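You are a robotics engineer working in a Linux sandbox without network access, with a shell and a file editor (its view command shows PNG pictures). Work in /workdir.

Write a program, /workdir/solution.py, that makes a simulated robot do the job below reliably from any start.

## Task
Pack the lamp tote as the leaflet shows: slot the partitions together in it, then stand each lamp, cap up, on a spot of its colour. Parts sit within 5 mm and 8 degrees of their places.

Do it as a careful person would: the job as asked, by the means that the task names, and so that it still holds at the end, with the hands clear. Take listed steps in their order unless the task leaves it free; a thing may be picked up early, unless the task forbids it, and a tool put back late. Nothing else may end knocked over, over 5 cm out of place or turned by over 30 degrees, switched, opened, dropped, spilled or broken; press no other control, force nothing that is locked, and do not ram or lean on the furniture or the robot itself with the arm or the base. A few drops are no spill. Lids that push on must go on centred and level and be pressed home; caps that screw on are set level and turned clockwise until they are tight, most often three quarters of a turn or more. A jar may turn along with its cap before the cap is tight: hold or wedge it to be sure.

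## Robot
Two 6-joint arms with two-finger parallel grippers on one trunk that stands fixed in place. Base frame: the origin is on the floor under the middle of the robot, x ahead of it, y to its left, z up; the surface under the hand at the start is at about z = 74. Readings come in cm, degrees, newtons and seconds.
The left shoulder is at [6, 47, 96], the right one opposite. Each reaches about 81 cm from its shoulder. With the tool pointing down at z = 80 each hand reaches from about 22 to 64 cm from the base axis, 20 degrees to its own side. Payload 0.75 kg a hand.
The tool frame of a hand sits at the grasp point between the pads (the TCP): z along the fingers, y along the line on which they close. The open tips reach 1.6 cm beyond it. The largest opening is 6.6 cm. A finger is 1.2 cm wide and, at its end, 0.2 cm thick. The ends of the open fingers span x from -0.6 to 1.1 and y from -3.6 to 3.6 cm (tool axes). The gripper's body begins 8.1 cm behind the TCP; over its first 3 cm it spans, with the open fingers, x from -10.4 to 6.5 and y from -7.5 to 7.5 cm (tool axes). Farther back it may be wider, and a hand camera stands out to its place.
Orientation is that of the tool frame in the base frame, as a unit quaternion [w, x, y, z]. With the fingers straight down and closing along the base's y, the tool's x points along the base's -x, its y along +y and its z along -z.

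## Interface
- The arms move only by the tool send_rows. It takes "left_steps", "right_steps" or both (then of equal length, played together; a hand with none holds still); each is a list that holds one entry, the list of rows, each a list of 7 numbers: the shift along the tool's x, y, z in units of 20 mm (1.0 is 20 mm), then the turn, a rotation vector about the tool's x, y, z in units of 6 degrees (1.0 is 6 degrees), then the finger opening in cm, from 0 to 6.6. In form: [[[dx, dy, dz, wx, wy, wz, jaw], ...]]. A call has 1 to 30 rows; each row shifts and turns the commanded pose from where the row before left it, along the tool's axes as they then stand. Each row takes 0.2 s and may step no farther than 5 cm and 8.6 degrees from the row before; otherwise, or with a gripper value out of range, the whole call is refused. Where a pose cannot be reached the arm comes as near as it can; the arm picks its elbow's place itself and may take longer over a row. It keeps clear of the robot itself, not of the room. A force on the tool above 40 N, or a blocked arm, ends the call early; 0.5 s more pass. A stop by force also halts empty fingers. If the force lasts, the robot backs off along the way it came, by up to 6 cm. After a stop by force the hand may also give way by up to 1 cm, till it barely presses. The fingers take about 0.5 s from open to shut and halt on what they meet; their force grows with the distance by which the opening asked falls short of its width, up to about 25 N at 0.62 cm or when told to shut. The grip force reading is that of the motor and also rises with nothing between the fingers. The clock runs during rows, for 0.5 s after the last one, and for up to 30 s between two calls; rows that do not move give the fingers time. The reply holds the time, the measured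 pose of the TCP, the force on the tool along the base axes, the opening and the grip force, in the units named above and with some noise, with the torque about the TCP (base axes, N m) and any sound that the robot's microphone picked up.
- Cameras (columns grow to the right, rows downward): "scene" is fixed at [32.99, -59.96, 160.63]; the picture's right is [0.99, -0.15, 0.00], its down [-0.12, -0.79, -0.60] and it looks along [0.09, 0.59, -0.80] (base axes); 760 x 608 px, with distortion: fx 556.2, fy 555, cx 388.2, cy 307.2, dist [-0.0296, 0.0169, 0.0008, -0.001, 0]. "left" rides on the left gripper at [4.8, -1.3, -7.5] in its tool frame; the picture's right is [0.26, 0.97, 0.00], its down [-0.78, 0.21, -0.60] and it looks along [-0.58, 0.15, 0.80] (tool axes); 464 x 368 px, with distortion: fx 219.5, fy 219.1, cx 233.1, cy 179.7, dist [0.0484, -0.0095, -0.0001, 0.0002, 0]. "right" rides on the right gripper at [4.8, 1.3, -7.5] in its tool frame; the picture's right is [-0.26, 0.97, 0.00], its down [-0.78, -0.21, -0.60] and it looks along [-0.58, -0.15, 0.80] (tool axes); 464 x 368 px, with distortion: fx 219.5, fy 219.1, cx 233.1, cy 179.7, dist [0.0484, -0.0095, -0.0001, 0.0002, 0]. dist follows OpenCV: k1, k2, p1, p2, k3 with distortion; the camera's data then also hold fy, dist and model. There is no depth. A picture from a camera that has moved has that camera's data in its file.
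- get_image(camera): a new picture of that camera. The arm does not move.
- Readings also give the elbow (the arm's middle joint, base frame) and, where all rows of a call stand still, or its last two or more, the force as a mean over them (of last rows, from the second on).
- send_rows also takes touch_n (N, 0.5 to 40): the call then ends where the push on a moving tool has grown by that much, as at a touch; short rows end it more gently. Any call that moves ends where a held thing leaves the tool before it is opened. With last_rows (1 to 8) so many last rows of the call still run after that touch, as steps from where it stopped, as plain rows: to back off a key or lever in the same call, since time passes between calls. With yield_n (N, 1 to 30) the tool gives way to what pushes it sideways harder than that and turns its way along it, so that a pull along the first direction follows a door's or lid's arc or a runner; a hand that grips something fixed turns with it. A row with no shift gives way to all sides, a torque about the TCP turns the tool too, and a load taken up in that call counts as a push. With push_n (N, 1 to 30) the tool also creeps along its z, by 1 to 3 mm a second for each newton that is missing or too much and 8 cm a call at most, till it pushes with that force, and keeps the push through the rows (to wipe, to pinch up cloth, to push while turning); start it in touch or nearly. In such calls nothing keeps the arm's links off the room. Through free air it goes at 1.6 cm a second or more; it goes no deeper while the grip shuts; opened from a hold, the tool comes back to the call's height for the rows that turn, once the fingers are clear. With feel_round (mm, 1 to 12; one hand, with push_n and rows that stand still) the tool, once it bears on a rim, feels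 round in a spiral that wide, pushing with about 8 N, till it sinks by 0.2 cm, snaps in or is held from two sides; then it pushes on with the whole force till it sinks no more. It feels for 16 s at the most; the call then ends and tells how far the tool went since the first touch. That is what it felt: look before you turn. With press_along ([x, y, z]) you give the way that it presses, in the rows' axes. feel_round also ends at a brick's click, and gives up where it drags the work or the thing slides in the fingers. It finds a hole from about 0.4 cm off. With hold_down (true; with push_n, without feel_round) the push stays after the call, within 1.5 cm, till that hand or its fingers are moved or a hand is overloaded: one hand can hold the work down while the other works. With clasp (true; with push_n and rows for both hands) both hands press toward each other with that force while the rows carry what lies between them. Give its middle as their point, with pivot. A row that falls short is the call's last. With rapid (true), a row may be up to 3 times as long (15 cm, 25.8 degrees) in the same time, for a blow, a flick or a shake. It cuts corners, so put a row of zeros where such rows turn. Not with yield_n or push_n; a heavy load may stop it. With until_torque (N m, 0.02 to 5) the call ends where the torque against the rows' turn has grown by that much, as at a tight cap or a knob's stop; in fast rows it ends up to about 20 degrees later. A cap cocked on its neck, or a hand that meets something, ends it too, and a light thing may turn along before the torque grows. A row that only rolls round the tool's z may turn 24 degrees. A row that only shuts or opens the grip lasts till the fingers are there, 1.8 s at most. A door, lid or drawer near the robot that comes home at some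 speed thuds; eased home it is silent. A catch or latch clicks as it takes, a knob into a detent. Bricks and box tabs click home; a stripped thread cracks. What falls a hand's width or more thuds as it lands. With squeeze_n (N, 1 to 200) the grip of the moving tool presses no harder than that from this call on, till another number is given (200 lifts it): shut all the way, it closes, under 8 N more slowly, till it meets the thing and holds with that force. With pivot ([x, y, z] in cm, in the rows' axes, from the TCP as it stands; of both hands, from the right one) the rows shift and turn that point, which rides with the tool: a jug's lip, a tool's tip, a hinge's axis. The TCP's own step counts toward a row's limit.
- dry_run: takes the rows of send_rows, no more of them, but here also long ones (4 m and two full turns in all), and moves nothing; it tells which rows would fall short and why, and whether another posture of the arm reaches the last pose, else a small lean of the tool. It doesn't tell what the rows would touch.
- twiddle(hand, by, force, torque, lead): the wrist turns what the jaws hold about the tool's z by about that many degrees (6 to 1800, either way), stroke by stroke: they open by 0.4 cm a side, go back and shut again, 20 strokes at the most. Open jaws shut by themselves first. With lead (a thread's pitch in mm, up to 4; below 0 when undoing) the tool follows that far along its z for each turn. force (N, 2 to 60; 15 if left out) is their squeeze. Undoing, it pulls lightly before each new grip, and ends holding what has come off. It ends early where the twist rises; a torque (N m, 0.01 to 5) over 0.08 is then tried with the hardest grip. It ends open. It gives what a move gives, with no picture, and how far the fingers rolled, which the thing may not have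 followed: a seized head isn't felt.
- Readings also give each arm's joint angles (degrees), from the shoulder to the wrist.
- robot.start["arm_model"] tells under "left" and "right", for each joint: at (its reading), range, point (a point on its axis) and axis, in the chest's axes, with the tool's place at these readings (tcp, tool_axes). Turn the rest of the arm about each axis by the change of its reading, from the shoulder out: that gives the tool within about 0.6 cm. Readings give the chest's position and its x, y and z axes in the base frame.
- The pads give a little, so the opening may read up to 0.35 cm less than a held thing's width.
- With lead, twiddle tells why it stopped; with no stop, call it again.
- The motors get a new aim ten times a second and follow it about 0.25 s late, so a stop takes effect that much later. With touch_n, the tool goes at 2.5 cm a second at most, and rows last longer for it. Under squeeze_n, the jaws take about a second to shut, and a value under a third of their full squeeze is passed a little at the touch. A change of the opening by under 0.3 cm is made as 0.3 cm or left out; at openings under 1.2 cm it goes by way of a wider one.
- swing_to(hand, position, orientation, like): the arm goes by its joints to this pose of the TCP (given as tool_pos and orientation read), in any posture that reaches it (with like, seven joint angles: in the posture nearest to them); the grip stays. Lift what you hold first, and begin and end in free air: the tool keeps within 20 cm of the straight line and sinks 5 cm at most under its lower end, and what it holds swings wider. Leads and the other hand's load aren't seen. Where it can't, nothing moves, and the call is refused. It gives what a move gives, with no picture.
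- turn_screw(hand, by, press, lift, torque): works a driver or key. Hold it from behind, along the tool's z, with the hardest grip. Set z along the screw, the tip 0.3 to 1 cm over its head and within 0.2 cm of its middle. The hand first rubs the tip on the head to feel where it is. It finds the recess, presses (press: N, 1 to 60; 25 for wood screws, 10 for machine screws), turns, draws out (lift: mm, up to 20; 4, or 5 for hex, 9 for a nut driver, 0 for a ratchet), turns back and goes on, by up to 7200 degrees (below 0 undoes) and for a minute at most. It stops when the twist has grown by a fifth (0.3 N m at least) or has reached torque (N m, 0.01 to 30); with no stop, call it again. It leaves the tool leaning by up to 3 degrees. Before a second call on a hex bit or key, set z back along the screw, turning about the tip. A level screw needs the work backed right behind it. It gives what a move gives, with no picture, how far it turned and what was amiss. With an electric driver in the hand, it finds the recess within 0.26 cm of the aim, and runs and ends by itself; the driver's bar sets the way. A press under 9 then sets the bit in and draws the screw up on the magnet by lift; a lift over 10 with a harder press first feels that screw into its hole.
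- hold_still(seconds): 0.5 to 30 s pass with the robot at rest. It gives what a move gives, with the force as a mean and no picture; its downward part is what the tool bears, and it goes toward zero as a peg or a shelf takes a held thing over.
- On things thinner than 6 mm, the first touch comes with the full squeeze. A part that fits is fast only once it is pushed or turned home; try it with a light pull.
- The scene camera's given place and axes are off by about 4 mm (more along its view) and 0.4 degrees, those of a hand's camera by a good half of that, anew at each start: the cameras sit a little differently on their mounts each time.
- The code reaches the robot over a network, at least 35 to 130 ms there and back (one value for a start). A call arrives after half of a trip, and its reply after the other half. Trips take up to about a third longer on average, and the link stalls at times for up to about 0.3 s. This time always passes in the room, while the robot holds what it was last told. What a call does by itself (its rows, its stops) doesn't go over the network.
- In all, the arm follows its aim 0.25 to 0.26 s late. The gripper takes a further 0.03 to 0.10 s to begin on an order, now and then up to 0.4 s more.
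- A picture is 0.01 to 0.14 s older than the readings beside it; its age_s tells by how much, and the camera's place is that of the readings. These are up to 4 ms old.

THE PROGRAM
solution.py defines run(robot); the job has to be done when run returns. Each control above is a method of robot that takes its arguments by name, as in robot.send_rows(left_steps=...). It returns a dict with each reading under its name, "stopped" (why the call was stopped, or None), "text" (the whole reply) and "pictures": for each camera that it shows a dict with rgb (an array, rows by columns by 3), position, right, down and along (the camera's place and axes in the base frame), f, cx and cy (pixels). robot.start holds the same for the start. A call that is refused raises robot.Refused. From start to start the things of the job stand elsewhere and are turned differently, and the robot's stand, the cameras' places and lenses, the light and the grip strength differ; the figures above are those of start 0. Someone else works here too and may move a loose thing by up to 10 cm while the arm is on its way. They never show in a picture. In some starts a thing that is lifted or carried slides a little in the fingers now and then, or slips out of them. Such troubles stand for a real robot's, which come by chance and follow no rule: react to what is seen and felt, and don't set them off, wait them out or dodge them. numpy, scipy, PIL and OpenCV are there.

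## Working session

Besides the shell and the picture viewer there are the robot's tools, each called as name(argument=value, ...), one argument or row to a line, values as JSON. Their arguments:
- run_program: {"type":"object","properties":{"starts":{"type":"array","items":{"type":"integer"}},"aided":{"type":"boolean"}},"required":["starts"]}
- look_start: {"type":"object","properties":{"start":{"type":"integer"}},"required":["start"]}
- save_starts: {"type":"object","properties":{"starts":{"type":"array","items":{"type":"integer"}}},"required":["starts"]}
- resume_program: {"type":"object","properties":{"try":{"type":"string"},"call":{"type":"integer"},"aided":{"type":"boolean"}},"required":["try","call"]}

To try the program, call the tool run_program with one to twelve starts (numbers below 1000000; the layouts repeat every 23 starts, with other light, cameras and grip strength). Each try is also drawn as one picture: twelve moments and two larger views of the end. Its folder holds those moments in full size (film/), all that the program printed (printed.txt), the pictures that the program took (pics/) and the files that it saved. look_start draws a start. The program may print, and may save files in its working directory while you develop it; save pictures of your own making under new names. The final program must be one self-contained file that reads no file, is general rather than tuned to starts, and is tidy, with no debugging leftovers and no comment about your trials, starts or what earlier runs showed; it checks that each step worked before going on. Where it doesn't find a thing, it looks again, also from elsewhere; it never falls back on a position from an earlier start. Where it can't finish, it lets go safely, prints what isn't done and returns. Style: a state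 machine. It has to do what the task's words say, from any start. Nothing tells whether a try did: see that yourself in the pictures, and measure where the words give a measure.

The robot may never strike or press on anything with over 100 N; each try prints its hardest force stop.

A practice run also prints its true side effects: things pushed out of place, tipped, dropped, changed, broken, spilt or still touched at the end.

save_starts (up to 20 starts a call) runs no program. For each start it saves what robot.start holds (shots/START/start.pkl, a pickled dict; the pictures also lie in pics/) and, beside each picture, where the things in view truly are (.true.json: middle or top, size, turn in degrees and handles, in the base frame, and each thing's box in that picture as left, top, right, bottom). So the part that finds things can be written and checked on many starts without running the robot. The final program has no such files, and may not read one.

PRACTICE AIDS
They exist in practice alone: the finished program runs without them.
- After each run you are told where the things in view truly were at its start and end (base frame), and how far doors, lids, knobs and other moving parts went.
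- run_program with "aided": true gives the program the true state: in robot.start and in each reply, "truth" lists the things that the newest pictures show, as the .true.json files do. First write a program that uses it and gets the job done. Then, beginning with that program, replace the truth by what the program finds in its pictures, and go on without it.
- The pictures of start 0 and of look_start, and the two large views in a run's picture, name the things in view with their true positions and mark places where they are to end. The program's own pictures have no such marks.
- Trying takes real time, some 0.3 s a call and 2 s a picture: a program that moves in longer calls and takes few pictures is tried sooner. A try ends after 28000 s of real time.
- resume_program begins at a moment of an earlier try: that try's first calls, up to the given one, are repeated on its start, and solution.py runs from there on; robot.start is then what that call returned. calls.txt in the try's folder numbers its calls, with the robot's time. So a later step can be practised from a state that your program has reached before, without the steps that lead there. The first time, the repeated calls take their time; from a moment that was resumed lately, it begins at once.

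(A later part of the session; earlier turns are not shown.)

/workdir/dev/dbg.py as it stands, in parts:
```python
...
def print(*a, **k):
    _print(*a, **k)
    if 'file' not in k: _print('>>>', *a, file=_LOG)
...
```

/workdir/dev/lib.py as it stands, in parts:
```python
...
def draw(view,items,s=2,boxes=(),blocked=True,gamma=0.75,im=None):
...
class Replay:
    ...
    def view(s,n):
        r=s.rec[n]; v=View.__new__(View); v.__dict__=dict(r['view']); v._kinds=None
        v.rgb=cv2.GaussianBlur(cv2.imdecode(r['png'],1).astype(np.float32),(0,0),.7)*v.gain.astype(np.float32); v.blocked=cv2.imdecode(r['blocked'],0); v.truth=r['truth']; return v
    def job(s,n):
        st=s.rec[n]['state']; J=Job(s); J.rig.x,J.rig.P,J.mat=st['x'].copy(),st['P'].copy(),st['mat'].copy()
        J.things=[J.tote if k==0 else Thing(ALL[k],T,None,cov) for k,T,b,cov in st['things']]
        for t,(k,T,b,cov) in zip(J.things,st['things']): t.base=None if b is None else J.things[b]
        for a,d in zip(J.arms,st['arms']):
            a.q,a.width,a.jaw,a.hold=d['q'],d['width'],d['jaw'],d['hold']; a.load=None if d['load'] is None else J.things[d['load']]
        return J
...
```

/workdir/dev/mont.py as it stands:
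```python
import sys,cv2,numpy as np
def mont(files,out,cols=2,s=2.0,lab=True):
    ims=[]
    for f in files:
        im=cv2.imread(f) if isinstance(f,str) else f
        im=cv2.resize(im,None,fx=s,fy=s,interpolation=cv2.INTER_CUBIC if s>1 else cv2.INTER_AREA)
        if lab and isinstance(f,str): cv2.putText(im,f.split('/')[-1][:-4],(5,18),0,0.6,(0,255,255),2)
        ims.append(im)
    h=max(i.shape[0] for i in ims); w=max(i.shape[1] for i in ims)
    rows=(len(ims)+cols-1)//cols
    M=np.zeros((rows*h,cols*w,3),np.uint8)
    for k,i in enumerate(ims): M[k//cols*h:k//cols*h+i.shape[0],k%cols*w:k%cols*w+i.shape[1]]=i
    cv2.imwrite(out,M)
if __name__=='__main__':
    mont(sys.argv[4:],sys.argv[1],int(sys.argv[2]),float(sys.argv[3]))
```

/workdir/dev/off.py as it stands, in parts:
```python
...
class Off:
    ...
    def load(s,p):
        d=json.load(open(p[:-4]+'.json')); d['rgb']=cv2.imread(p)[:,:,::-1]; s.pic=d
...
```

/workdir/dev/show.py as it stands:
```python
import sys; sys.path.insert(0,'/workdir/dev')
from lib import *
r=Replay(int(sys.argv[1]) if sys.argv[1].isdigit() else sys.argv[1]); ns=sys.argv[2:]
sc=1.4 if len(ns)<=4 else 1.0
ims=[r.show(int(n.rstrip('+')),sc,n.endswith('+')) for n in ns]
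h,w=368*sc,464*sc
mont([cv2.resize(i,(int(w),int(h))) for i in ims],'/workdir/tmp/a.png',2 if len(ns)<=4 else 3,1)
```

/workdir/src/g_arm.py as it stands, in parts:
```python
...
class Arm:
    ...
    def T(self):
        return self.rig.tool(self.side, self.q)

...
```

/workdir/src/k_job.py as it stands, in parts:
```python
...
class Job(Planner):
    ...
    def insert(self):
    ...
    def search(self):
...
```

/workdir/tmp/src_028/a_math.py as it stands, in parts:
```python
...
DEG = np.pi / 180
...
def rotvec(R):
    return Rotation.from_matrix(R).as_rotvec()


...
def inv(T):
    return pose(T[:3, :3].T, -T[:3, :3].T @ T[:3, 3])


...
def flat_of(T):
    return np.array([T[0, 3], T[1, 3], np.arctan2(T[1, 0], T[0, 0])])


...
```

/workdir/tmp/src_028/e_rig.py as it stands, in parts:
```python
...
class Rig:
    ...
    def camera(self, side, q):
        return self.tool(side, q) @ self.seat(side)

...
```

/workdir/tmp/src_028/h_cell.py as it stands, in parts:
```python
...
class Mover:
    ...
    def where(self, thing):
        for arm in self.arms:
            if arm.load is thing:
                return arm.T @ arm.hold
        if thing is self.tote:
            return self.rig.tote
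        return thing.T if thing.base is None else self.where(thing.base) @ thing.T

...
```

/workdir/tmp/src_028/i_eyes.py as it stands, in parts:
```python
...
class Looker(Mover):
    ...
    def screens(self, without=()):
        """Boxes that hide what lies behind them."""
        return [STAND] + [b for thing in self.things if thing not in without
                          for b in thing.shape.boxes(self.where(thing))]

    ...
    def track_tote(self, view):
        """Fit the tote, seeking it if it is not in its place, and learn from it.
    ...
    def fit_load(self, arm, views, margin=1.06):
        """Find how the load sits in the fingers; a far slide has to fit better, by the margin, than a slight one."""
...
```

View /workdir/tmp/a.png

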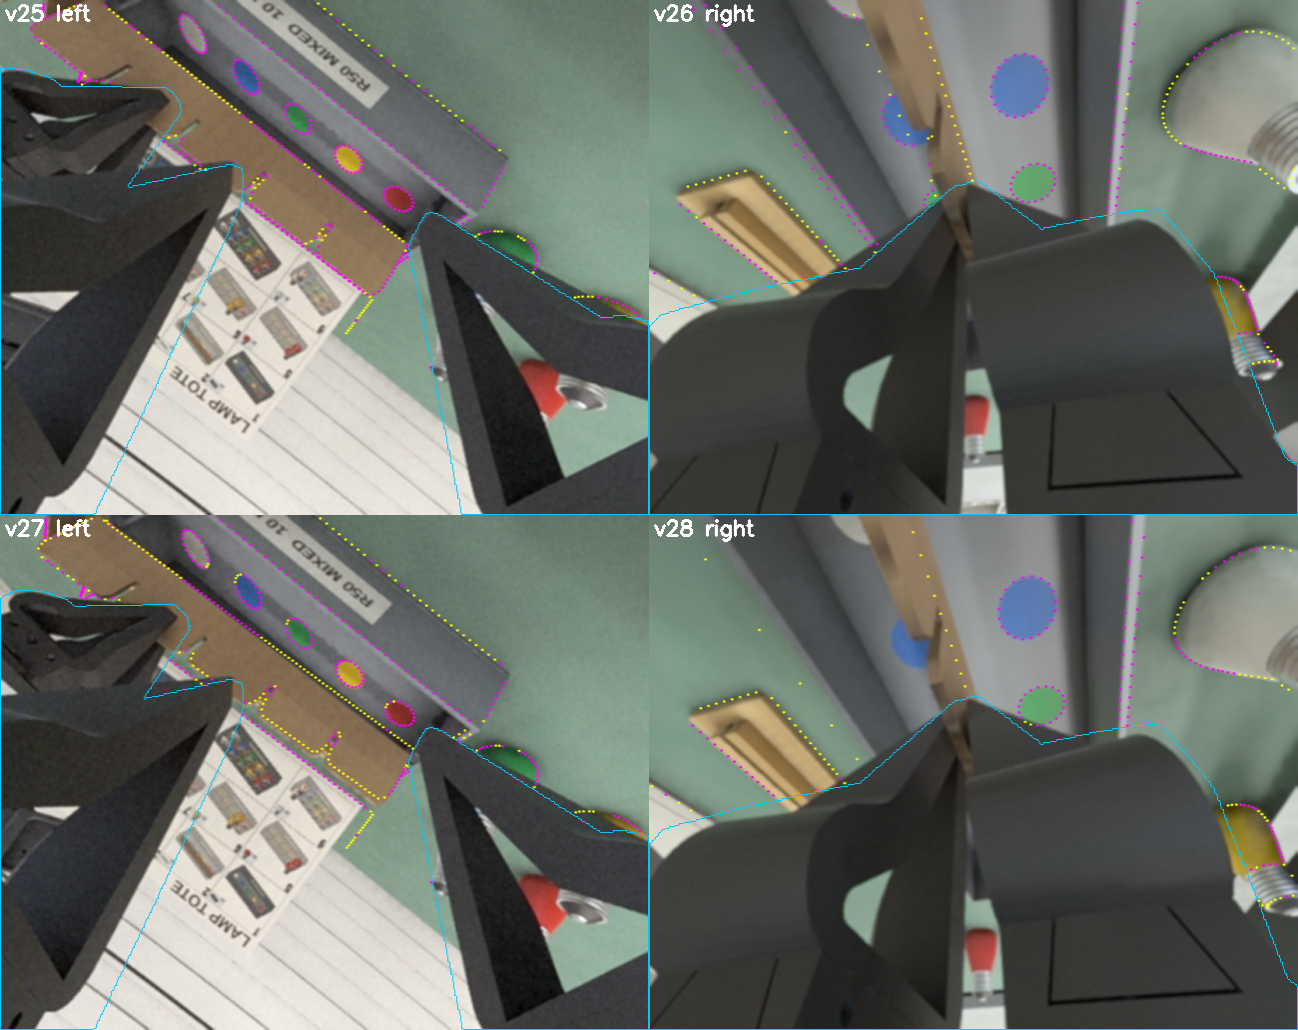

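```bash
cd /workdir && cat > tmp/l1.py <<'E'
import glob,re,numpy as np,collections
np.set_printoptions(precision=2, suppress=True, linewidth=220)
R=collections.defaultdict(list)
for p in sorted(glob.glob('runs/02[689]*/log.txt')):
    kind=None
    for l in open(p):
        if l.startswith('FETCH'): kind=l.split()[4]; kind=kind if kind in('long','short') else 'lamp'
        if re.match('[A-Z_]+ t=',l): st=l.split()[0]; k=0
        if 'lower ' in l and st=='INSERT':
            v=np.array(re.search(r'off \[(.*?)\]',l).group(1).split(),float)
            R[kind,k].append(v); k+=1
for key in sorted(R):
    a=np.array(R[key]); print(key,len(a),'rms',np.sqrt((a**2).mean(0)),'max',abs(a).max(0))
print(np.array(R['long',0])[:,[2,4,5]].T)
E
python tmp/l1.py; python dev/show.py 029_start2028 51 52 23 24
```

```text
('lamp', 0) 359 rms [0.15 0.18 0.22 0.13 0.09 0.19] max [1.42 0.6  2.43 0.46 0.68 1.43]
('lamp', 1) 357 rms [0.12 0.23 0.14 0.1  0.06 0.12] max [0.42 1.29 0.44 0.43 0.26 0.58]
('long', 0) 40 rms [0.16 0.14 0.11 0.07 0.08 0.09] max [0.36 0.34 0.24 0.18 0.23 0.21]
('long', 1) 37 rms [0.15 0.1  0.12 0.08 0.06 0.08] max [0.4  0.2  0.39 0.17 0.13 0.2 ]
('long', 2) 37 rms [0.15 0.13 0.12 0.07 0.05 0.09] max [0.3  0.29 0.28 0.21 0.1  0.22]
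('long', 3) 37 rms [0.13 0.13 0.13 0.07 0.06 0.1 ] max [0.46 0.34 0.31 0.17 0.18 0.32]
('long', 4) 37 rms [0.15 0.14 0.13 0.07 0.06 0.11] max [0.39 0.31 0.34 0.15 0.15 0.26]
('short', 0) 145 rms [0.19 0.16 0.14 0.07 0.09 0.17] max [0.61 0.47 0.35 0.21 0.27 0.52]
('short', 1) 145 rms [0.16 0.15 0.13 0.06 0.08 0.13] max [0.42 0.4  0.35 0.16 0.24 0.49]
('short', 2) 145 rms [0.17 0.14 0.13 0.06 0.08 0.12] max [0.55 0.41 0.36 0.14 0.19 0.29]
[[ 0.15 -0.18 -0.16 -0.02  0.1  -0.22 -0.1   0.03  0.12 -0.07  0.11  0.04 -0.06 -0.07  0.1   0.07  0.11 -0.16 -0.04  0.12 -0.03 -0.07 -0.08 -0.14 -0.08 -0.17  0.01  0.06 -0.06 -0.11 -0.24 -0.07 -0.11  0.12 -0.16  0.04
   0.14  0.02 -0.05 -0.14]
 [-0.05 -0.04  0.    0.02 -0.01  0.02  0.01  0.09  0.01  0.1  -0.01  0.01 -0.02  0.   -0.02 -0.01  0.01  0.03 -0.03 -0.01  0.05  0.1   0.04  0.02  0.03  0.05  0.08  0.07 -0.06 -0.1  -0.22 -0.23 -0.17  0.01 -0.01  0.01
  -0.09  0.06 -0.12 -0.11]
 [-0.08  0.01 -0.13 -0.05  0.05  0.08  0.    0.08  0.11  0.    0.05 -0.06  0.02  0.06 -0.01 -0.13  0.1  -0.06  0.06 -0.   -0.14 -0.01 -0.01  0.07 -0.06 -0.14  0.05  0.07  0.03 -0.13  0.18  0.21  0.18 -0.01 -0.06 -0.02
   0.11  0.02 -0.09  0.03]]
```

View /workdir/tmp/a.png

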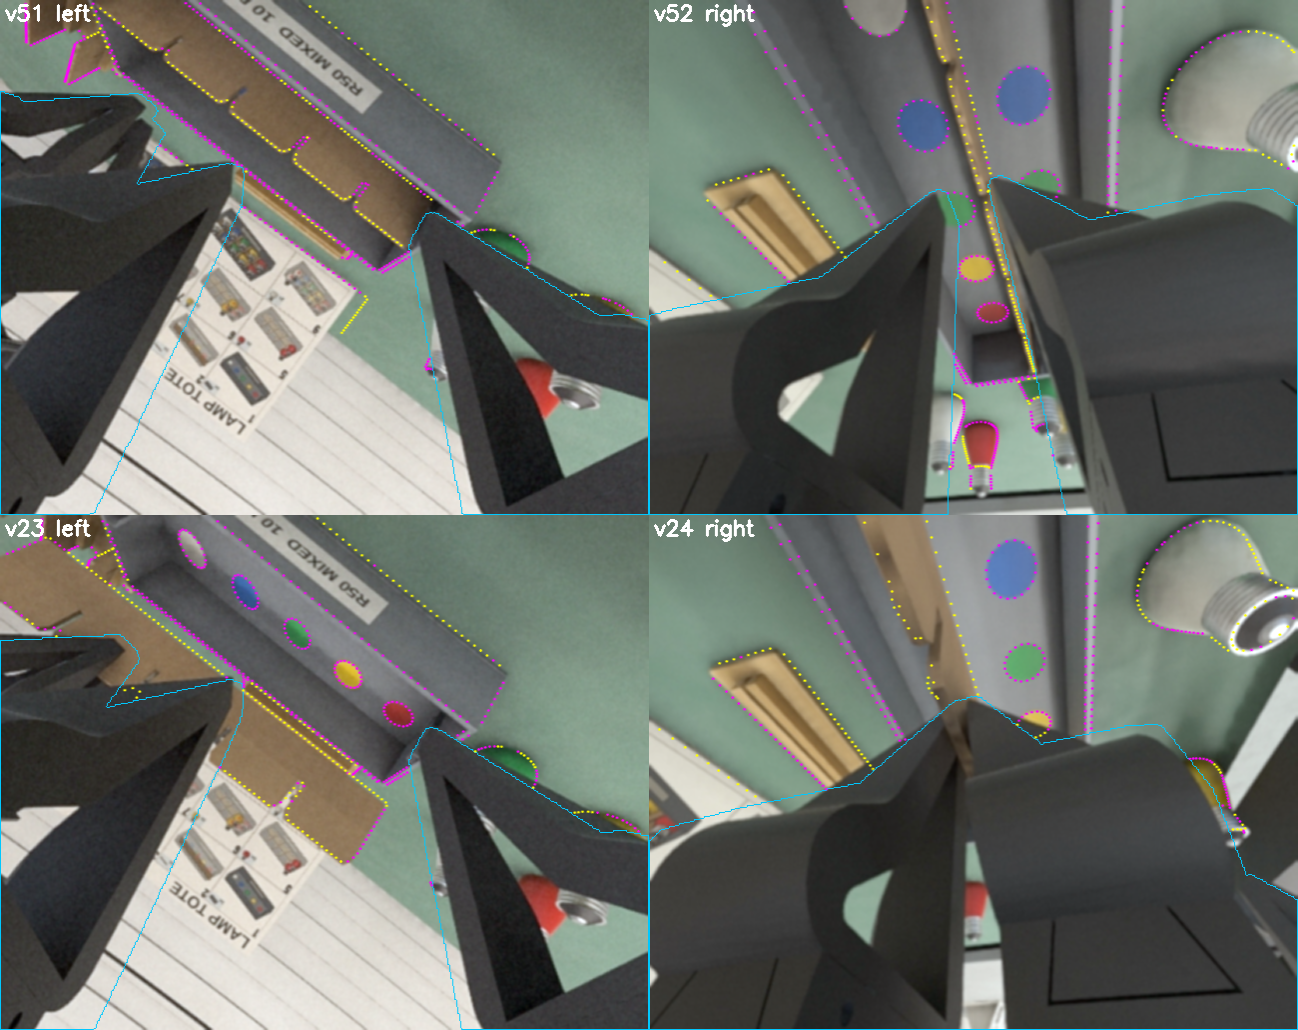

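```bash
cd /workdir && cat > tmp/l2.py <<'E'
import glob,re,numpy as np,collections
np.set_printoptions(precision=2, suppress=True, linewidth=220)
R=collections.defaultdict(list)
for p in sorted(glob.glob('runs/02[5689]*/log.txt')):
    rows=[];st=None
    for l in open(p):
        if re.match('[A-Z_]+ t=',l):
            if st=='INSERT' and not l.startswith('CARRY'): break
            st=l.split()[0]
            if st=='INSERT': rows=[]; w=l.split(); key=(w[4], float(w[6]), w[12], w[10])
        if st=='INSERT' and 'dyaw' in l:
            d=float(re.search(r'dyaw (\S+)',l).group(1)); e=np.array(re.search(r'est-true \[(.*?)\]',l).group(1).split(),float)
            if ' tote ' in l: t,te=d,e
            elif ' load ' in l: rows.append([d-t,(e-te)[0],float(re.search(r'slid \[(.*?)\]',l).group(1).split()[2])])
    if len(rows)>=3:
        rows=np.array(rows); R[key[0],key[2]].append(rows[:3].T.ravel())
        print(p[5:18],key,'dyaw',rows[:,0],'dx',rows[:,1],'slid',rows[:,2])
for k,a in R.items(): a=np.array(a); print(k,len(a),a.mean(0),a.std(0))
E
python tmp/l2.py; cat dev/stop1.py; cat src/c_view.py | sed -n 95,302p
```

```text
025_start1011 ('left', -11.4, '0', '20') dyaw [ 0.8  0.5 -0.5 -0.1] dx [ 0.14 -0.05 -0.04 -0.04] slid [-0.97  0.34  0.41  0.04]
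025_start114/ ('left', -11.4, '0', '20') dyaw [ 0.3 -0.6 -0.3 -0.5] dx [ 0.02 -0.12 -0.02 -0.18] slid [ 0.64  0.19 -0.    0.09]
025_start22/l ('left', -11.4, '0', '20') dyaw [-0.3 -0.2 -0.1 -0.2] dx [-0.02 -0.05 -0.06 -0.03] slid [ 0.28  0.14  0.05 -0.11]
025_start45/l ('left', -11.3, '0', '20') dyaw [ 0.2 -0.3 -0.1 -0.4] dx [ 0.06  0.   -0.06 -0.06] slid [-0.15  0.19  0.16  0.24]
025_start91/l ('left', -11.5, '0', '20') dyaw [-0.4 -0.2 -0.3 -0.4] dx [ 0.04  0.03 -0.08 -0.07] slid [0.19 0.04 0.17 0.01]
026_start2001 ('left', -10.1, '0', '20') dyaw [ 0.8 -0.1 -0.1  0.   0.1] dx [ 0.07 -0.05 -0.13 -0.05 -0.04] slid [-0.63  0.78  0.19 -0.04 -0.12]
026_start2002 ('left', -0.7, '0', '12') dyaw [ 0.  -0.2 -0.3 -0.1 -1.1] dx [-0.01 -0.02 -0.08  0.03 -0.02] slid [ 0.04  0.06  0.13 -0.02 -0.  ]
026_start2003 ('right', -11.4, '0', '20') dyaw [0.2 0.5 1.  0.9 0.8] dx [ 0.07 -0.01 -0.01 -0.05 -0.11] slid [ 0.42 -0.45 -0.15  0.17 -0.1 ]
026_start2004 ('left', -10.3, '0', '30') dyaw [ 0.1 -0.4 -0.8 -0.4 -0.4] dx [ 0.11 -0.01 -0.01 -0.05 -0.01] slid [-0.31  0.53 -0.05  0.25  0.12]
026_start2005 ('right', -5.4, '0', '10') dyaw [0.6 0.3 1.  0.8 0.8] dx [0.09 0.05 0.08 0.11 0.  ] slid [ 0.65 -0.46  0.1   0.17 -0.1 ]
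026_start2006 ('right', -0.7, '0', '0') dyaw [-0.4  0.4 -0.2  0.   0.1] dx [ 0.07  0.03 -0.04  0.03  0.05] slid [ 0.56 -0.3  -0.06  0.02 -0.09]
026_start2007 ('left', -10.2, '0', '20') dyaw [ 0.1 -0.2 -0.3 -0.3 -0.3] dx [ 0.06  0.    0.01  0.03 -0.13] slid [-0.21  0.24  0.18  0.14  0.08]
026_start2008 ('left', -10.3, '0', '20') dyaw [ 0.3 -0.4 -0.2 -0.2 -0.8] dx [ 0.15  0.01 -0.04 -0.12 -0.04] slid [-0.15  0.32  0.03  0.15 -0.03]
026_start2009 ('right', -5.3, '0', '10') dyaw [0.1 0.2 0.3 0.4 0. ] dx [-0.05 -0.02 -0.03 -0.08  0.04] slid [-0.07 -0.19 -0.14 -0.08  0.25]
026_start2010 ('right', 4.3, '1', '10') dyaw [-0.6 -0.6  0.2  0.2 -0.1] dx [0.05 0.11 0.06 0.01 0.05] slid [ 0.72 -0.36 -0.29 -0.33  0.31]
026_start2011 ('right', -5.4, '0', '20') dyaw [-0.2  0.1  0.3 -0.1 -0.6] dx [ 0.15  0.09  0.11 -0.04  0.05] slid [ 0.38 -0.16 -0.2  -0.01  0.31]
026_start2012 ('right', -5.5, '0', '20') dyaw [-0.4  0.4  0.1 -0.1  0.1] dx [ 0.07  0.05  0.01  0.09 -0.01] slid [ 0.33 -0.44 -0.16  0.03 -0.08]
028_start2009 ('right', -5.5, '0', '10') dyaw [-0.1  0.4 -0.2 -0.1  0.2] dx [ 0.05  0.   -0.08  0.07  0.05] slid [ 0.11 -0.3   0.1   0.07 -0.03]
028_start2013 ('left', -6.6, '0', '20') dyaw [-0.5 -0.2 -0.2 -0.5 -0.1] dx [ 0.05 -0.02  0.01 -0.13 -0.08] slid [ 0.22  0.29 -0.01  0.3  -0.28]
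028_start2014 ('right', -4.2, '0', '10') dyaw [ 0.6  0.8  0.9 -0.2  0.4] dx [ 0.08 -0.02  0.1   0.02  0.05] slid [ 0.17 -0.4   0.2   0.19 -0.12]
028_start2015 ('left', -5.5, '0', '10') dyaw [ 0.1 -0.6  0.  -0.2  0.1] dx [ 0.02 -0.04 -0.02 -0.02  0.06] slid [-0.09  0.22  0.01  0.12 -0.08]
028_start2016 ('left', -10.3, '0', '20') dyaw [ 0.5  0.5 -0.1 -0.3  0.3] dx [ 0.07  0.02  0.   -0.05  0.08] slid [-0.42  0.41  0.27  0.26 -0.19]
028_start2017 ('right', -5.4, '0', '10') dyaw [-0.5 -0.2 -0.1  0.2 -0.4] dx [ 0.11  0.08  0.06 -0.01  0.08] slid [ 0.49 -0.37 -0.   -0.03  0.25]
028_start2018 ('right', -4.2, '0', '10') dyaw [ 0.8  0.4  0.8 -0.1  1. ] dx [0.14 0.11 0.1  0.04 0.06] slid [ 0.3  -0.4   0.17  0.07 -0.  ]
028_start2019 ('right', -0.6, '0', '0') dyaw [-0.8  0.   0.  -0.9  0.1] dx [-0.07 -0.05 -0.02  0.02 -0.03] slid [-0.03 -0.32  0.11  0.14  0.11]
028_start2020 ('right', -6.6, '0', '20') dyaw [0.1 0.2 0.  0.3 0.1] dx [-0.08 -0.03 -0.04  0.    0.01] slid [-0.09 -0.09 -0.08 -0.15  0.21]
028_start2021 ('right', -10.2, '0', '20') dyaw [-1.2 -0.2 -0.2  0.2  0.6] dx [ 0.2   0.03  0.02  0.03 -0.07] slid [ 0.18 -0.54  0.06 -0.21 -0.32]
028_start2022 ('left', -11.5, '0', '20') dyaw [ 0.5  0.1 -0.3 -0.3 -0.2] dx [ 0.09 -0.07 -0.08 -0.11 -0.01] slid [-0.28  0.77  0.12  0.29  0.02]
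028_start2023 ('left', -11.3, '0', '20') dyaw [ 0.9  0.2 -0.4 -0.2 -0.5] dx [ 0.27  0.05  0.02 -0.06  0.19] slid [-0.79  0.75  0.25  0.15 -0.29]
029_start2009 ('right', -5.4, '0', '10') dyaw [-0.2 -0.5  0.1  0.4 -0.3] dx [ 0.03 -0.02 -0.05 -0.01 -0.07] slid [ 0.31 -0.3  -0.11 -0.34  0.31]
029_start2019 ('right', -0.7, '0', '0') dyaw [-1.  -0.8 -0.2 -1.   0.1] dx [-0.03 -0.01  0.02 -0.03  0.02] slid [ 0.05  0.01 -0.   -0.08 -0.17]
029_start2024 ('left', -10.2, '0', '20') dyaw [-0.5 -0.1 -0.3 -0.1 -0.2] dx [ 0.05 -0.04 -0.02  0.05  0.06] slid [ 0.24 -0.09  0.25  0.09  0.05]
029_start2025 ('left', -0.5, '0', '10') dyaw [-0.1  0.  -0.1 -0.1 -0.1] dx [-0.04 -0.07 -0.01 -0.06 -0.01] slid [0.1  0.06 0.14 0.08 0.01]
029_start2026 ('right', -11.3, '0', '20') dyaw [-0.5  0.4  0.1  1.   0.2] dx [ 0.14  0.04  0.04  0.04 -0.08] slid [ 0.58 -0.36 -0.22 -0.06 -0.15]
029_start2027 ('left', -10.2, '0', '30') dyaw [ 0.4 -0.5 -0.2 -0.4 -0.6] dx [ 0.11  0.01  0.07 -0.05  0.  ] slid [ 0.01  0.34 -0.07  0.07  0.31]
029_start2028 ('right', -5.4, '0', '10') dyaw [0.1 0.7 1.3] dx [ 0.02 -0.05 -0.04] slid [-0.18 -0.49 -0.46]
029_start2029 ('right', -0.6, '0', '0') dyaw [ 0.1  0.3  0.8 -0.2 -0.1] dx [-0.03 -0.06 -0.05 -0.02 -0.04] slid [-0.22 -0.16  0.1   0.1   0.02]
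029_start2030 ('left', -10.2, '0', '20') dyaw [ 0.5  0.2 -0.4 -0.2 -0.3] dx [ 0.15 -0.03 -0.14 -0.07 -0.1 ] slid [-0.21  0.59  0.4  -0.01  0.01]
029_start2031 ('left', -10.3, '0', '20') dyaw [-0.8 -0.1 -0.9 -0.2 -0.2] dx [-0.02 -0.04 -0.06 -0.02 -0.02] slid [ 0.12  0.18 -0.16 -0.07  0.07]
029_start2033 ('right', 4.1, '1', '9') dyaw [-0.9  0.3  0.   0.1  0.3] dx [ 0.08  0.05  0.04  0.06 -0.01] slid [-0.19 -0.39 -0.05  0.01 -0.14]
029_start2034 ('right', -5.5, '0', '20') dyaw [-0.1  0.6  0.9  0.1 -0.4] dx [0.04 0.01 0.09 0.03 0.  ] slid [ 0.12 -0.18  0.02 -0.12  0.36]
('left', '0') 20 [ 0.14 -0.13 -0.3   0.07 -0.02 -0.04 -0.12  0.32  0.12] [0.46 0.31 0.22 0.07 0.04 0.05 0.38 0.25 0.15]
('right', '0') 19 [-0.15  0.21  0.35  0.05  0.01  0.01  0.21 -0.31 -0.04] [0.51 0.39 0.49 0.08 0.05 0.06 0.26 0.14 0.16]
('right', '1') 2 [-0.75 -0.15  0.1   0.07  0.08  0.05  0.27 -0.38 -0.17] [0.15 0.45 0.1  0.01 0.03 0.01 0.45 0.02 0.12]
_ch = Job.choose
def _choose(J):
    return None if J.occupant(GOALS[0]) is not None else _ch(J)
_choose.__name__ = 'choose'
Job.choose = _choose
_rc = Job.recover
def _recover(J):
    return None if J.troubles >= 2.9 and J.missing() else _rc(J)
_recover.__name__ = 'recover'
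Job.recover = _recover
            rgb = cv2.GaussianBlur(self.rgb, (0, 0), 0.7)
            log = np.log(rgb + 4)
            u, v = log[..., 0] - log[..., 1], log[..., 2] - log[..., 1]
            top, green = rgb.max(-1), -(u + v) / 2
            lit = ramp(top, 22, 36)
            plain = ramp(green, 0.14, 0.08) * ramp(abs(u - v), 0.42, 0.3)
            self._kinds = {
                'red': ramp(u, 0.5, 0.75) * ramp(u + v, 0.1, 0.35) * lit,
                'yellow': ramp(-v - 2 * u, 0.2, 0.5) * ramp(u, -0.15, -0.03) * ramp(v, -0.6, -0.8) * lit,
                'green': ramp(u, -0.4, -0.6) * ramp(v, -0.2, -0.4) * lit,
                'blue': ramp(v - u, 0.45, 0.7) * ramp(v, 0.12, 0.28) * lit,
                'white': plain * ramp(top, 70, 105),
                'plain': plain,
                'mat': ramp(green, 0.08, 0.14) * ramp(green, 0.5, 0.36) * ramp(u, -0.03, -0.1)
                * ramp(v, 0.12, 0.02) * lit,
                'card': ramp(u - v, 0.3, 0.48) * ramp(u, 0.04, 0.13) * ramp(u + v, 0.25, 0.05)
                * ramp(-v - 2 * u, 0.65, 0.4) * lit}
        return self._kinds[name]


def propose(view, marks, places, count, apart):
    """The places (x, y, yaw) at which a body's marks best show their kinds, with their scores."""
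    c, s = np.cos(places[:, 2:]), np.sin(places[:, 2:])
    total, seen = np.zeros(len(places)), np.zeros(len(places))
    for kind, M in marks:
        P = np.stack([places[:, :1] + c * M[:, 0] - s * M[:, 1], places[:, 1:2] + s * M[:, 0] + c * M[:, 1],
                      np.broadcast_to(TABLE_Z + M[:, 2], (len(places), len(M)))], -1).astype(np.float32)
        value, ok = view.lookup(view.kind(kind), view.project(P))
        total += (value * ok).sum(1)
        seen += ok.sum(1)
    score = total / (seen + 0.3 * sum(len(M) for _, M in marks))
    found = []
    while len(found) < count and score.max() > 0:
        k = score.argmax()
        found.append((flat_pose(*places[k]), score[k]))
        score[(np.linalg.norm(places[:, :2] - places[k, :2], axis=1) < apart)
              & (abs(wrap(places[:, 2] - places[k, 2])) < 0.5)] = 0
    return found


# ---------------------------------------------------------------- fitting outlines

class Outline:
    """Sample points of a body's edges, in its own frame.

    Each has a tangent, a direction toward the side on which its contrast is higher, that
    contrast, and how far off (in pixels) such an edge is expected to be read.
    """

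    def __init__(self):
        self.rows = []

    def points(self, P, tangent, inward, contrast, noise=0.5):
        P = np.atleast_2d(P)
        parts = [np.broadcast_to(x, P.shape) for x in (P, tangent, inward, contrast)]
        self.rows.append(np.hstack(parts + [np.full((len(P), 1), noise)]))

    def line(self, a, b, inward, contrast, noise=0.5, step=0.5):
        a, b = np.array(a, float), np.array(b, float)
        n = max(1, int(np.linalg.norm(b - a) / step))
        self.points(a + (b - a) * ((np.arange(n) + 0.5) / n)[:, None], unit(b - a), inward, contrast, noise)

    def table(self):
        return np.vstack(self.rows) if self.rows else np.zeros((0, 13))


def box(T, low, high):
    return T, np.array(low, float), np.array(high, float)


def hidden(eye, P, boxes):
    """Which points one of the boxes hides from the eye."""
    out = np.zeros(len(P), bool)
    for T, low, high in boxes:
        Ti = inv(T)
        e = apply(Ti, eye)
        d = apply(Ti, P) - e
        d[abs(d) < 1e-9] = 1e-9
        a, b = (low + 0.02 - e) / d, (high - 0.02 - e) / d
        enter, leave = np.minimum(a, b).max(1), np.maximum(a, b).min(1)
        out |= (enter < leave) & (leave > 0) & (enter < 1)
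    return out


class Probe:
    """A body's outline laid over a view, with the edge strength along each sample's normal."""

    STEP = 0.5

    def __init__(self, view, shape, T, boxes, reach):
        eye = view.T[:3, 3]
        S = shape.outline(apply(inv(T), eye)).table()
        P = apply(T, S[:, :3])
        keep = view.sees(P) & ~hidden(eye, P, list(boxes) + (shape.boxes(T) if shape.hides_itself else []))
        S, P = S[keep], P[keep]
        uv = view.project(P)
        along = unit(view.project(P + 0.02 * S[:, 3:6] @ T[:3, :3].T) - uv)
        normal = along[:, ::-1] * [1, -1]
        inward = view.project(P + 0.02 * S[:, 6:9] @ T[:3, :3].T) - uv
        normal *= np.where((normal * inward).sum(1) < 0, -1, 1)[:, None]
        gradient = np.stack([((view.project(P + 0.01 * e) - uv) * normal).sum(1) / 0.01 for e in np.eye(3)], 1)
        self.J = np.hstack([np.cross(P - T[:3, 3], gradient), gradient])
        self.noise, self.n = S[:, 12], len(S)
        self.s = np.arange(-reach - 1, reach + 1.01, self.STEP)
        self.strength = np.zeros((self.n, len(self.s)))
        if self.n:
            offsets = np.r_[self.s[0] - self.STEP, self.s, self.s[-1] + self.STEP]
            Q = (uv[:, None] + normal[:, None] * offsets[:, None])
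            profile = sum(cv2.remap(view.rgb, (Q + t * along[:, None]).astype(np.float32), None,
                                    cv2.INTER_LINEAR, borderMode=cv2.BORDER_REPLICATE)
                          for t in (-1.2, 0, 1.2)) / 3
            value = (profile * S[:, None, 9:12]).sum(-1)
            level = profile[:, 1:-1].mean(-1) + 25
            self.strength = (value[:, 2:] - value[:, :-2]) / level * view.lookup(view.blocked, Q[:, 1:-1])[1]

    def scores(self, twists, blur):
        """Mean edge evidence with the body moved by each twist."""
        evidence = ramp(self.strength, 0.015, 0.06).astype(np.float32)
        evidence = cv2.GaussianBlur(evidence, (0, 1), blur / self.STEP, sigmaY=0.01)
        k = np.rint((twists @ self.J.T - self.s[0]) / self.STEP).astype(int)
        ok = (k >= 0) & (k < len(self.s))
        return (evidence[np.arange(self.n), np.clip(k, 0, len(self.s) - 1)] * ok).mean(1)

    def matches(self, width):
        """Offset of the likeliest edge on each normal, and how clear it is (0 to 1)."""
        D = self.strength
        peak = (D[:, 1:-1] >= D[:, :-2]) & (D[:, 1:-1] > D[:, 2:]) & (D[:, 1:-1] > 0.018)
        merit = peak * np.minimum(D[:, 1:-1], 0.1) * np.exp(-0.5 * (self.s[1:-1] / width) ** 2)
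        k, i = merit.argmax(1) + 1, np.arange(self.n)
        a, b, c = D[i, k - 1], D[i, k], D[i, k + 1]
        fine = np.clip(0.5 * (a - c) / np.minimum(a - 2 * b + c, -1e-9), -0.5, 0.5)
        return self.s[k] + fine * self.STEP, (merit.max(1) > 0) * ramp(b, 0.01, 0.05)


class Fit:
    """The pose T of a body that best lays its outline on the edges in some views.

    cov is the doubt of the first guess as a twist.  With private set, each camera may also be off
    by its view's doubt.  share is the part of the outline in sight that found its edge.
    """

    CORRELATED = 8.0

    def __init__(self, views, shape, guess, cov, boxes, private=False):
        self.views, self.shape, self.boxes, self.guess = views, shape, boxes, guess
        self.cov = cov + 1e-10 * np.eye(6)
        self.x = np.zeros(6 + 6 * len(views))
        self.prior = np.zeros((len(self.x), len(self.x)))
        self.prior[:6, :6] = np.linalg.inv(self.cov)
        for k, view in enumerate(views):
            doubt = seen_from(view.T, view.doubt, guess[:3, 3]) * private
            self.prior[6 + 6 * k:12 + 6 * k, 6 + 6 * k:12 + 6 * k] = np.linalg.inv(doubt + 1e-12 * np.eye(6))
        self.search()
        for width in (2.5, 1.8, 1.3, 1.1):
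            self.refine(width)
        self.T = twisted(guess, self.x[:6])

    def good(self, share=0.5, hits=25):
        return self.share >= share and self.hits >= hits

    def seen_pose(self, k):
        return twisted(self.guess, self.x[:6] + self.x[6 + 6 * k:12 + 6 * k])

    def probes(self, reach):
        return [Probe(v, self.shape, self.seen_pose(k), self.boxes, reach) for k, v in enumerate(self.views)]

    def search(self):
        """Narrow a cloud of twists drawn from the doubt down to the best supported one."""
        probes = [p for p in self.probes(14) if p.n]
        if not probes:
            return
        total = sum(p.n for p in probes)
        pixels = max(np.sqrt(np.median(((p.J @ self.cov) * p.J).sum(1))) for p in probes)
        rng = np.random.default_rng(0)
        root = np.linalg.cholesky(self.cov)
        cloud = np.vstack([np.zeros(6), rng.normal(size=(900, 6)) * 1.3])
        for scale in (0.45, 0.25, 0.14, 0.08):
            blur = float(np.clip(pixels * scale, 0.6, 3.0))
            score = sum(p.scores(cloud @ root.T, blur) * p.n for p in probes) / total
            best = cloud[np.argsort(0.003 * (cloud ** 2).sum(1) - score)[:25]]
            cloud = np.vstack([best, np.repeat(best, 16, 0) + rng.normal(size=(400, 6)) * scale])
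        self.x[:6] = root @ best[0]

    def refine(self, width):
        probes = self.probes(2.5 * width)
        J, found, clear, noise = np.zeros((0, len(self.x))), [], [], []
        for k, probe in enumerate(probes):
            rows = np.zeros((probe.n, len(self.x)))
            rows[:, :6] = rows[:, 6 + 6 * k:12 + 6 * k] = probe.J
            offset, weight = probe.matches(width)
            J, found = np.vstack([J, rows]), np.r_[found, offset]
            clear, noise = np.r_[clear, weight], np.r_[noise, probe.noise]
        step = np.zeros(len(self.x))
        for _ in range(5):
            miss = found - J @ step
            weight = clear / (1 + (miss / (0.5 * width)) ** 2) ** 2 / noise ** 2 / self.CORRELATED
            data = J.T @ (J * weight[:, None])
            step = np.linalg.solve(data + self.prior, J.T @ (weight * found) - self.prior @ self.x)
        self.x = self.x + step
        hits = (clear > 0.2) & (abs(found - J @ step) < np.maximum(1.0, 0.08 * np.linalg.norm(J[:, 3:6], axis=1)))
        self.hits, self.seen = int(hits.sum()), len(hits)
        self.share = self.hits / max(self.seen, 1)
        self.merit = self.hits * self.share ** 2
        self.info = data[:6, :6]
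        self.pull = J[:, :6].T @ (weight * (found - J @ step))
        self.doubt = np.linalg.inv(data + self.prior)[:6, :6]
```

```bash
cd /workdir && cat dev/lib.py | cut -c1-220 | sed -n 1,90p
```

```text
import pickle,glob,sys,json,time
sys.path.insert(0,'/workdir/dev')
from mont import mont
for _f in sorted(glob.glob('/workdir/src/*.py')): exec(compile(open(_f).read(),_f,'exec'))
np.set_printoptions(precision=3,suppress=True,linewidth=200)
def _uv(view,shape,T,boxes):
    eye=view.T[:3,3]; P=apply(T,shape.outline(apply(inv(T),eye)).table()[:,:3])
    return view.project(P[view.sees(P)&~hidden(eye,P,list(boxes)+(shape.boxes(T) if shape.hides_itself else []))])
def draw(view,items,s=2,boxes=(),blocked=True,gamma=0.75,im=None):
    if im is not None: blocked=False
    else: im=cv2.resize((255*np.clip(view.rgb[:,:,::-1]/255,0,1)**gamma).astype(np.uint8),None,fx=s,fy=s,interpolation=cv2.INTER_CUBIC)
    if blocked:
        cs,_=cv2.findContours(cv2.resize(view.blocked,None,fx=s,fy=s,interpolation=cv2.INTER_NEAREST),cv2.RETR_LIST,cv2.CHAIN_APPROX_NONE)
        cv2.drawContours(im,cs,-1,(255,200,0),1)
    for shape,T in items:
        p=Probe(view,shape,T,boxes,3)
        if not p.n: continue
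        o,c=p.matches(1.1)
        for uv,a,b in zip(_uv(view,shape,T,boxes),o,c):
            cv2.circle(im,tuple(np.rint(((uv+.5)*s-.5)*16).astype(int).tolist()),int(8*s),(255,0,255) if (b>.2 and abs(a)<1) else (0,255,255),-1,cv2.LINE_AA,4)
    return im
def loadV(d):
    out=[]
    for x in d:
        v=View.__new__(View); v.__dict__=dict(x); v.rgb=v.rgb.astype(np.float32); out.append(v)
    return out
def tp(t): return flat_pose(t['centre'][0],t['centre'][1],t['yaw']*DEG)
def rect(v,o,ex,ey,xr,yr,s=40,step=1):
    X,Y=np.meshgrid(np.arange(xr[0],xr[1],1/s),np.arange(yr[1],yr[0],-1/s))
    uv=v.project(np.array(o)+X[...,None]*ex+Y[...,None]*ey).astype(np.float32)
    im=cv2.remap((255*np.clip(v.rgb[:,:,::-1]/255,0,1)**.75).astype(np.uint8),uv,None,cv2.INTER_CUBIC)
    for x in np.arange(np.ceil(xr[0]),xr[1],step):
        for y in np.arange(np.ceil(yr[0]),yr[1],step):
            cv2.circle(im,(int(round((x-xr[0])*s)),int(round((yr[1]-y)*s))),2 if x==0 or y==0 else 1,(255,0,255) if x%5==0 or y%5==0 else (0,255,255),-1)
    return im
ALL = [TOTE, LEAFLET, LONG, SHORT] + HOLDERS + LAMPS
class Replay:
    class Refused(Exception): pass
    def __init__(s,run):
        d=glob.glob('/workdir/runs/%03d_*'%run if isinstance(run,int) else '/workdir/runs/'+run)[0]; s.dir=d
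        s.start=pickle.load(open(d+'/start.pkl','rb')); s.rec=[]; f=open(d+'/views.pkl','rb')
        while True:
            try: s.rec.append(pickle.load(f))
            except Exception: break
    def view(s,n):
        r=s.rec[n]; v=View.__new__(View); v.__dict__=dict(r['view']); v._kinds=None
        v.rgb=cv2.GaussianBlur(cv2.imdecode(r['png'],1).astype(np.float32),(0,0),.7)*v.gain.astype(np.float32); v.blocked=cv2.imdecode(r['blocked'],0); v.truth=r['truth']; return v
    def job(s,n):
        st=s.rec[n]['state']; J=Job(s); J.rig.x,J.rig.P,J.mat=st['x'].copy(),st['P'].copy(),st['mat'].copy()
        J.things=[J.tote if k==0 else Thing(ALL[k],T,None,cov) for k,T,b,cov in st['things']]
        for t,(k,T,b,cov) in zip(J.things,st['things']): t.base=None if b is None else J.things[b]
        for a,d in zip(J.arms,st['arms']):
            a.q,a.width,a.jaw,a.hold=d['q'],d['width'],d['jaw'],d['hold']; a.load=None if d['load'] is None else J.things[d['load']]
        return J
    def show(s,n,sc=2,after=False):
        J=s.job(min(n+after,len(s.rec)-1)); v=s.view(n); im=draw(v,[],sc)
        for t in J.things:
            im=draw(v,[(t.shape,J.where(t))],sc,J.screens([t]),im=im)
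        cv2.putText(im,'v%d %s'%(n,v.side),(5,20),0,.7,(255,255,255),2); return im
```

```bash
cd /workdir && cat > tmp/l3.py <<'E'
import sys; sys.path.insert(0,'/workdir/dev')
from lib import *
r=Replay(sys.argv[1]); ims=[]
for n in map(int,sys.argv[2:]):
    J=r.job(n+1); vs=[r.view(n),r.view(n+1)]
    arm=J.carrier
    J.track_tote(vs[1])
    for v in vs: v.T=J.rig.camera(v.side,v.q)
    J.fit_load(arm,vs)
    print(n,'load in tote',flat_of(inv(J.rig.tote)@J.where(arm.load)), 'hold',(rotvec((inv(J.rig.tote)@J.where(arm.load))[:3,:3])/DEG))
    for v in vs[1:]:
        im=draw(v,[(arm.load.shape,J.where(arm.load))],4,J.screens([arm.load]),gamma=0.6)
        ims.append(im[:900,500:1250])
cv2.imwrite('tmp/a.png',np.hstack(ims))
E
python tmp/l3.py 029_start2028 23 25
```

```text
23 load in tote [ 0.058  0.031 -3.138] hold [  -0.199    0.95  -179.81 ]
25 load in tote [ 0.372 -0.053 -3.132] hold [  -0.342   -0.428 -179.467]
```

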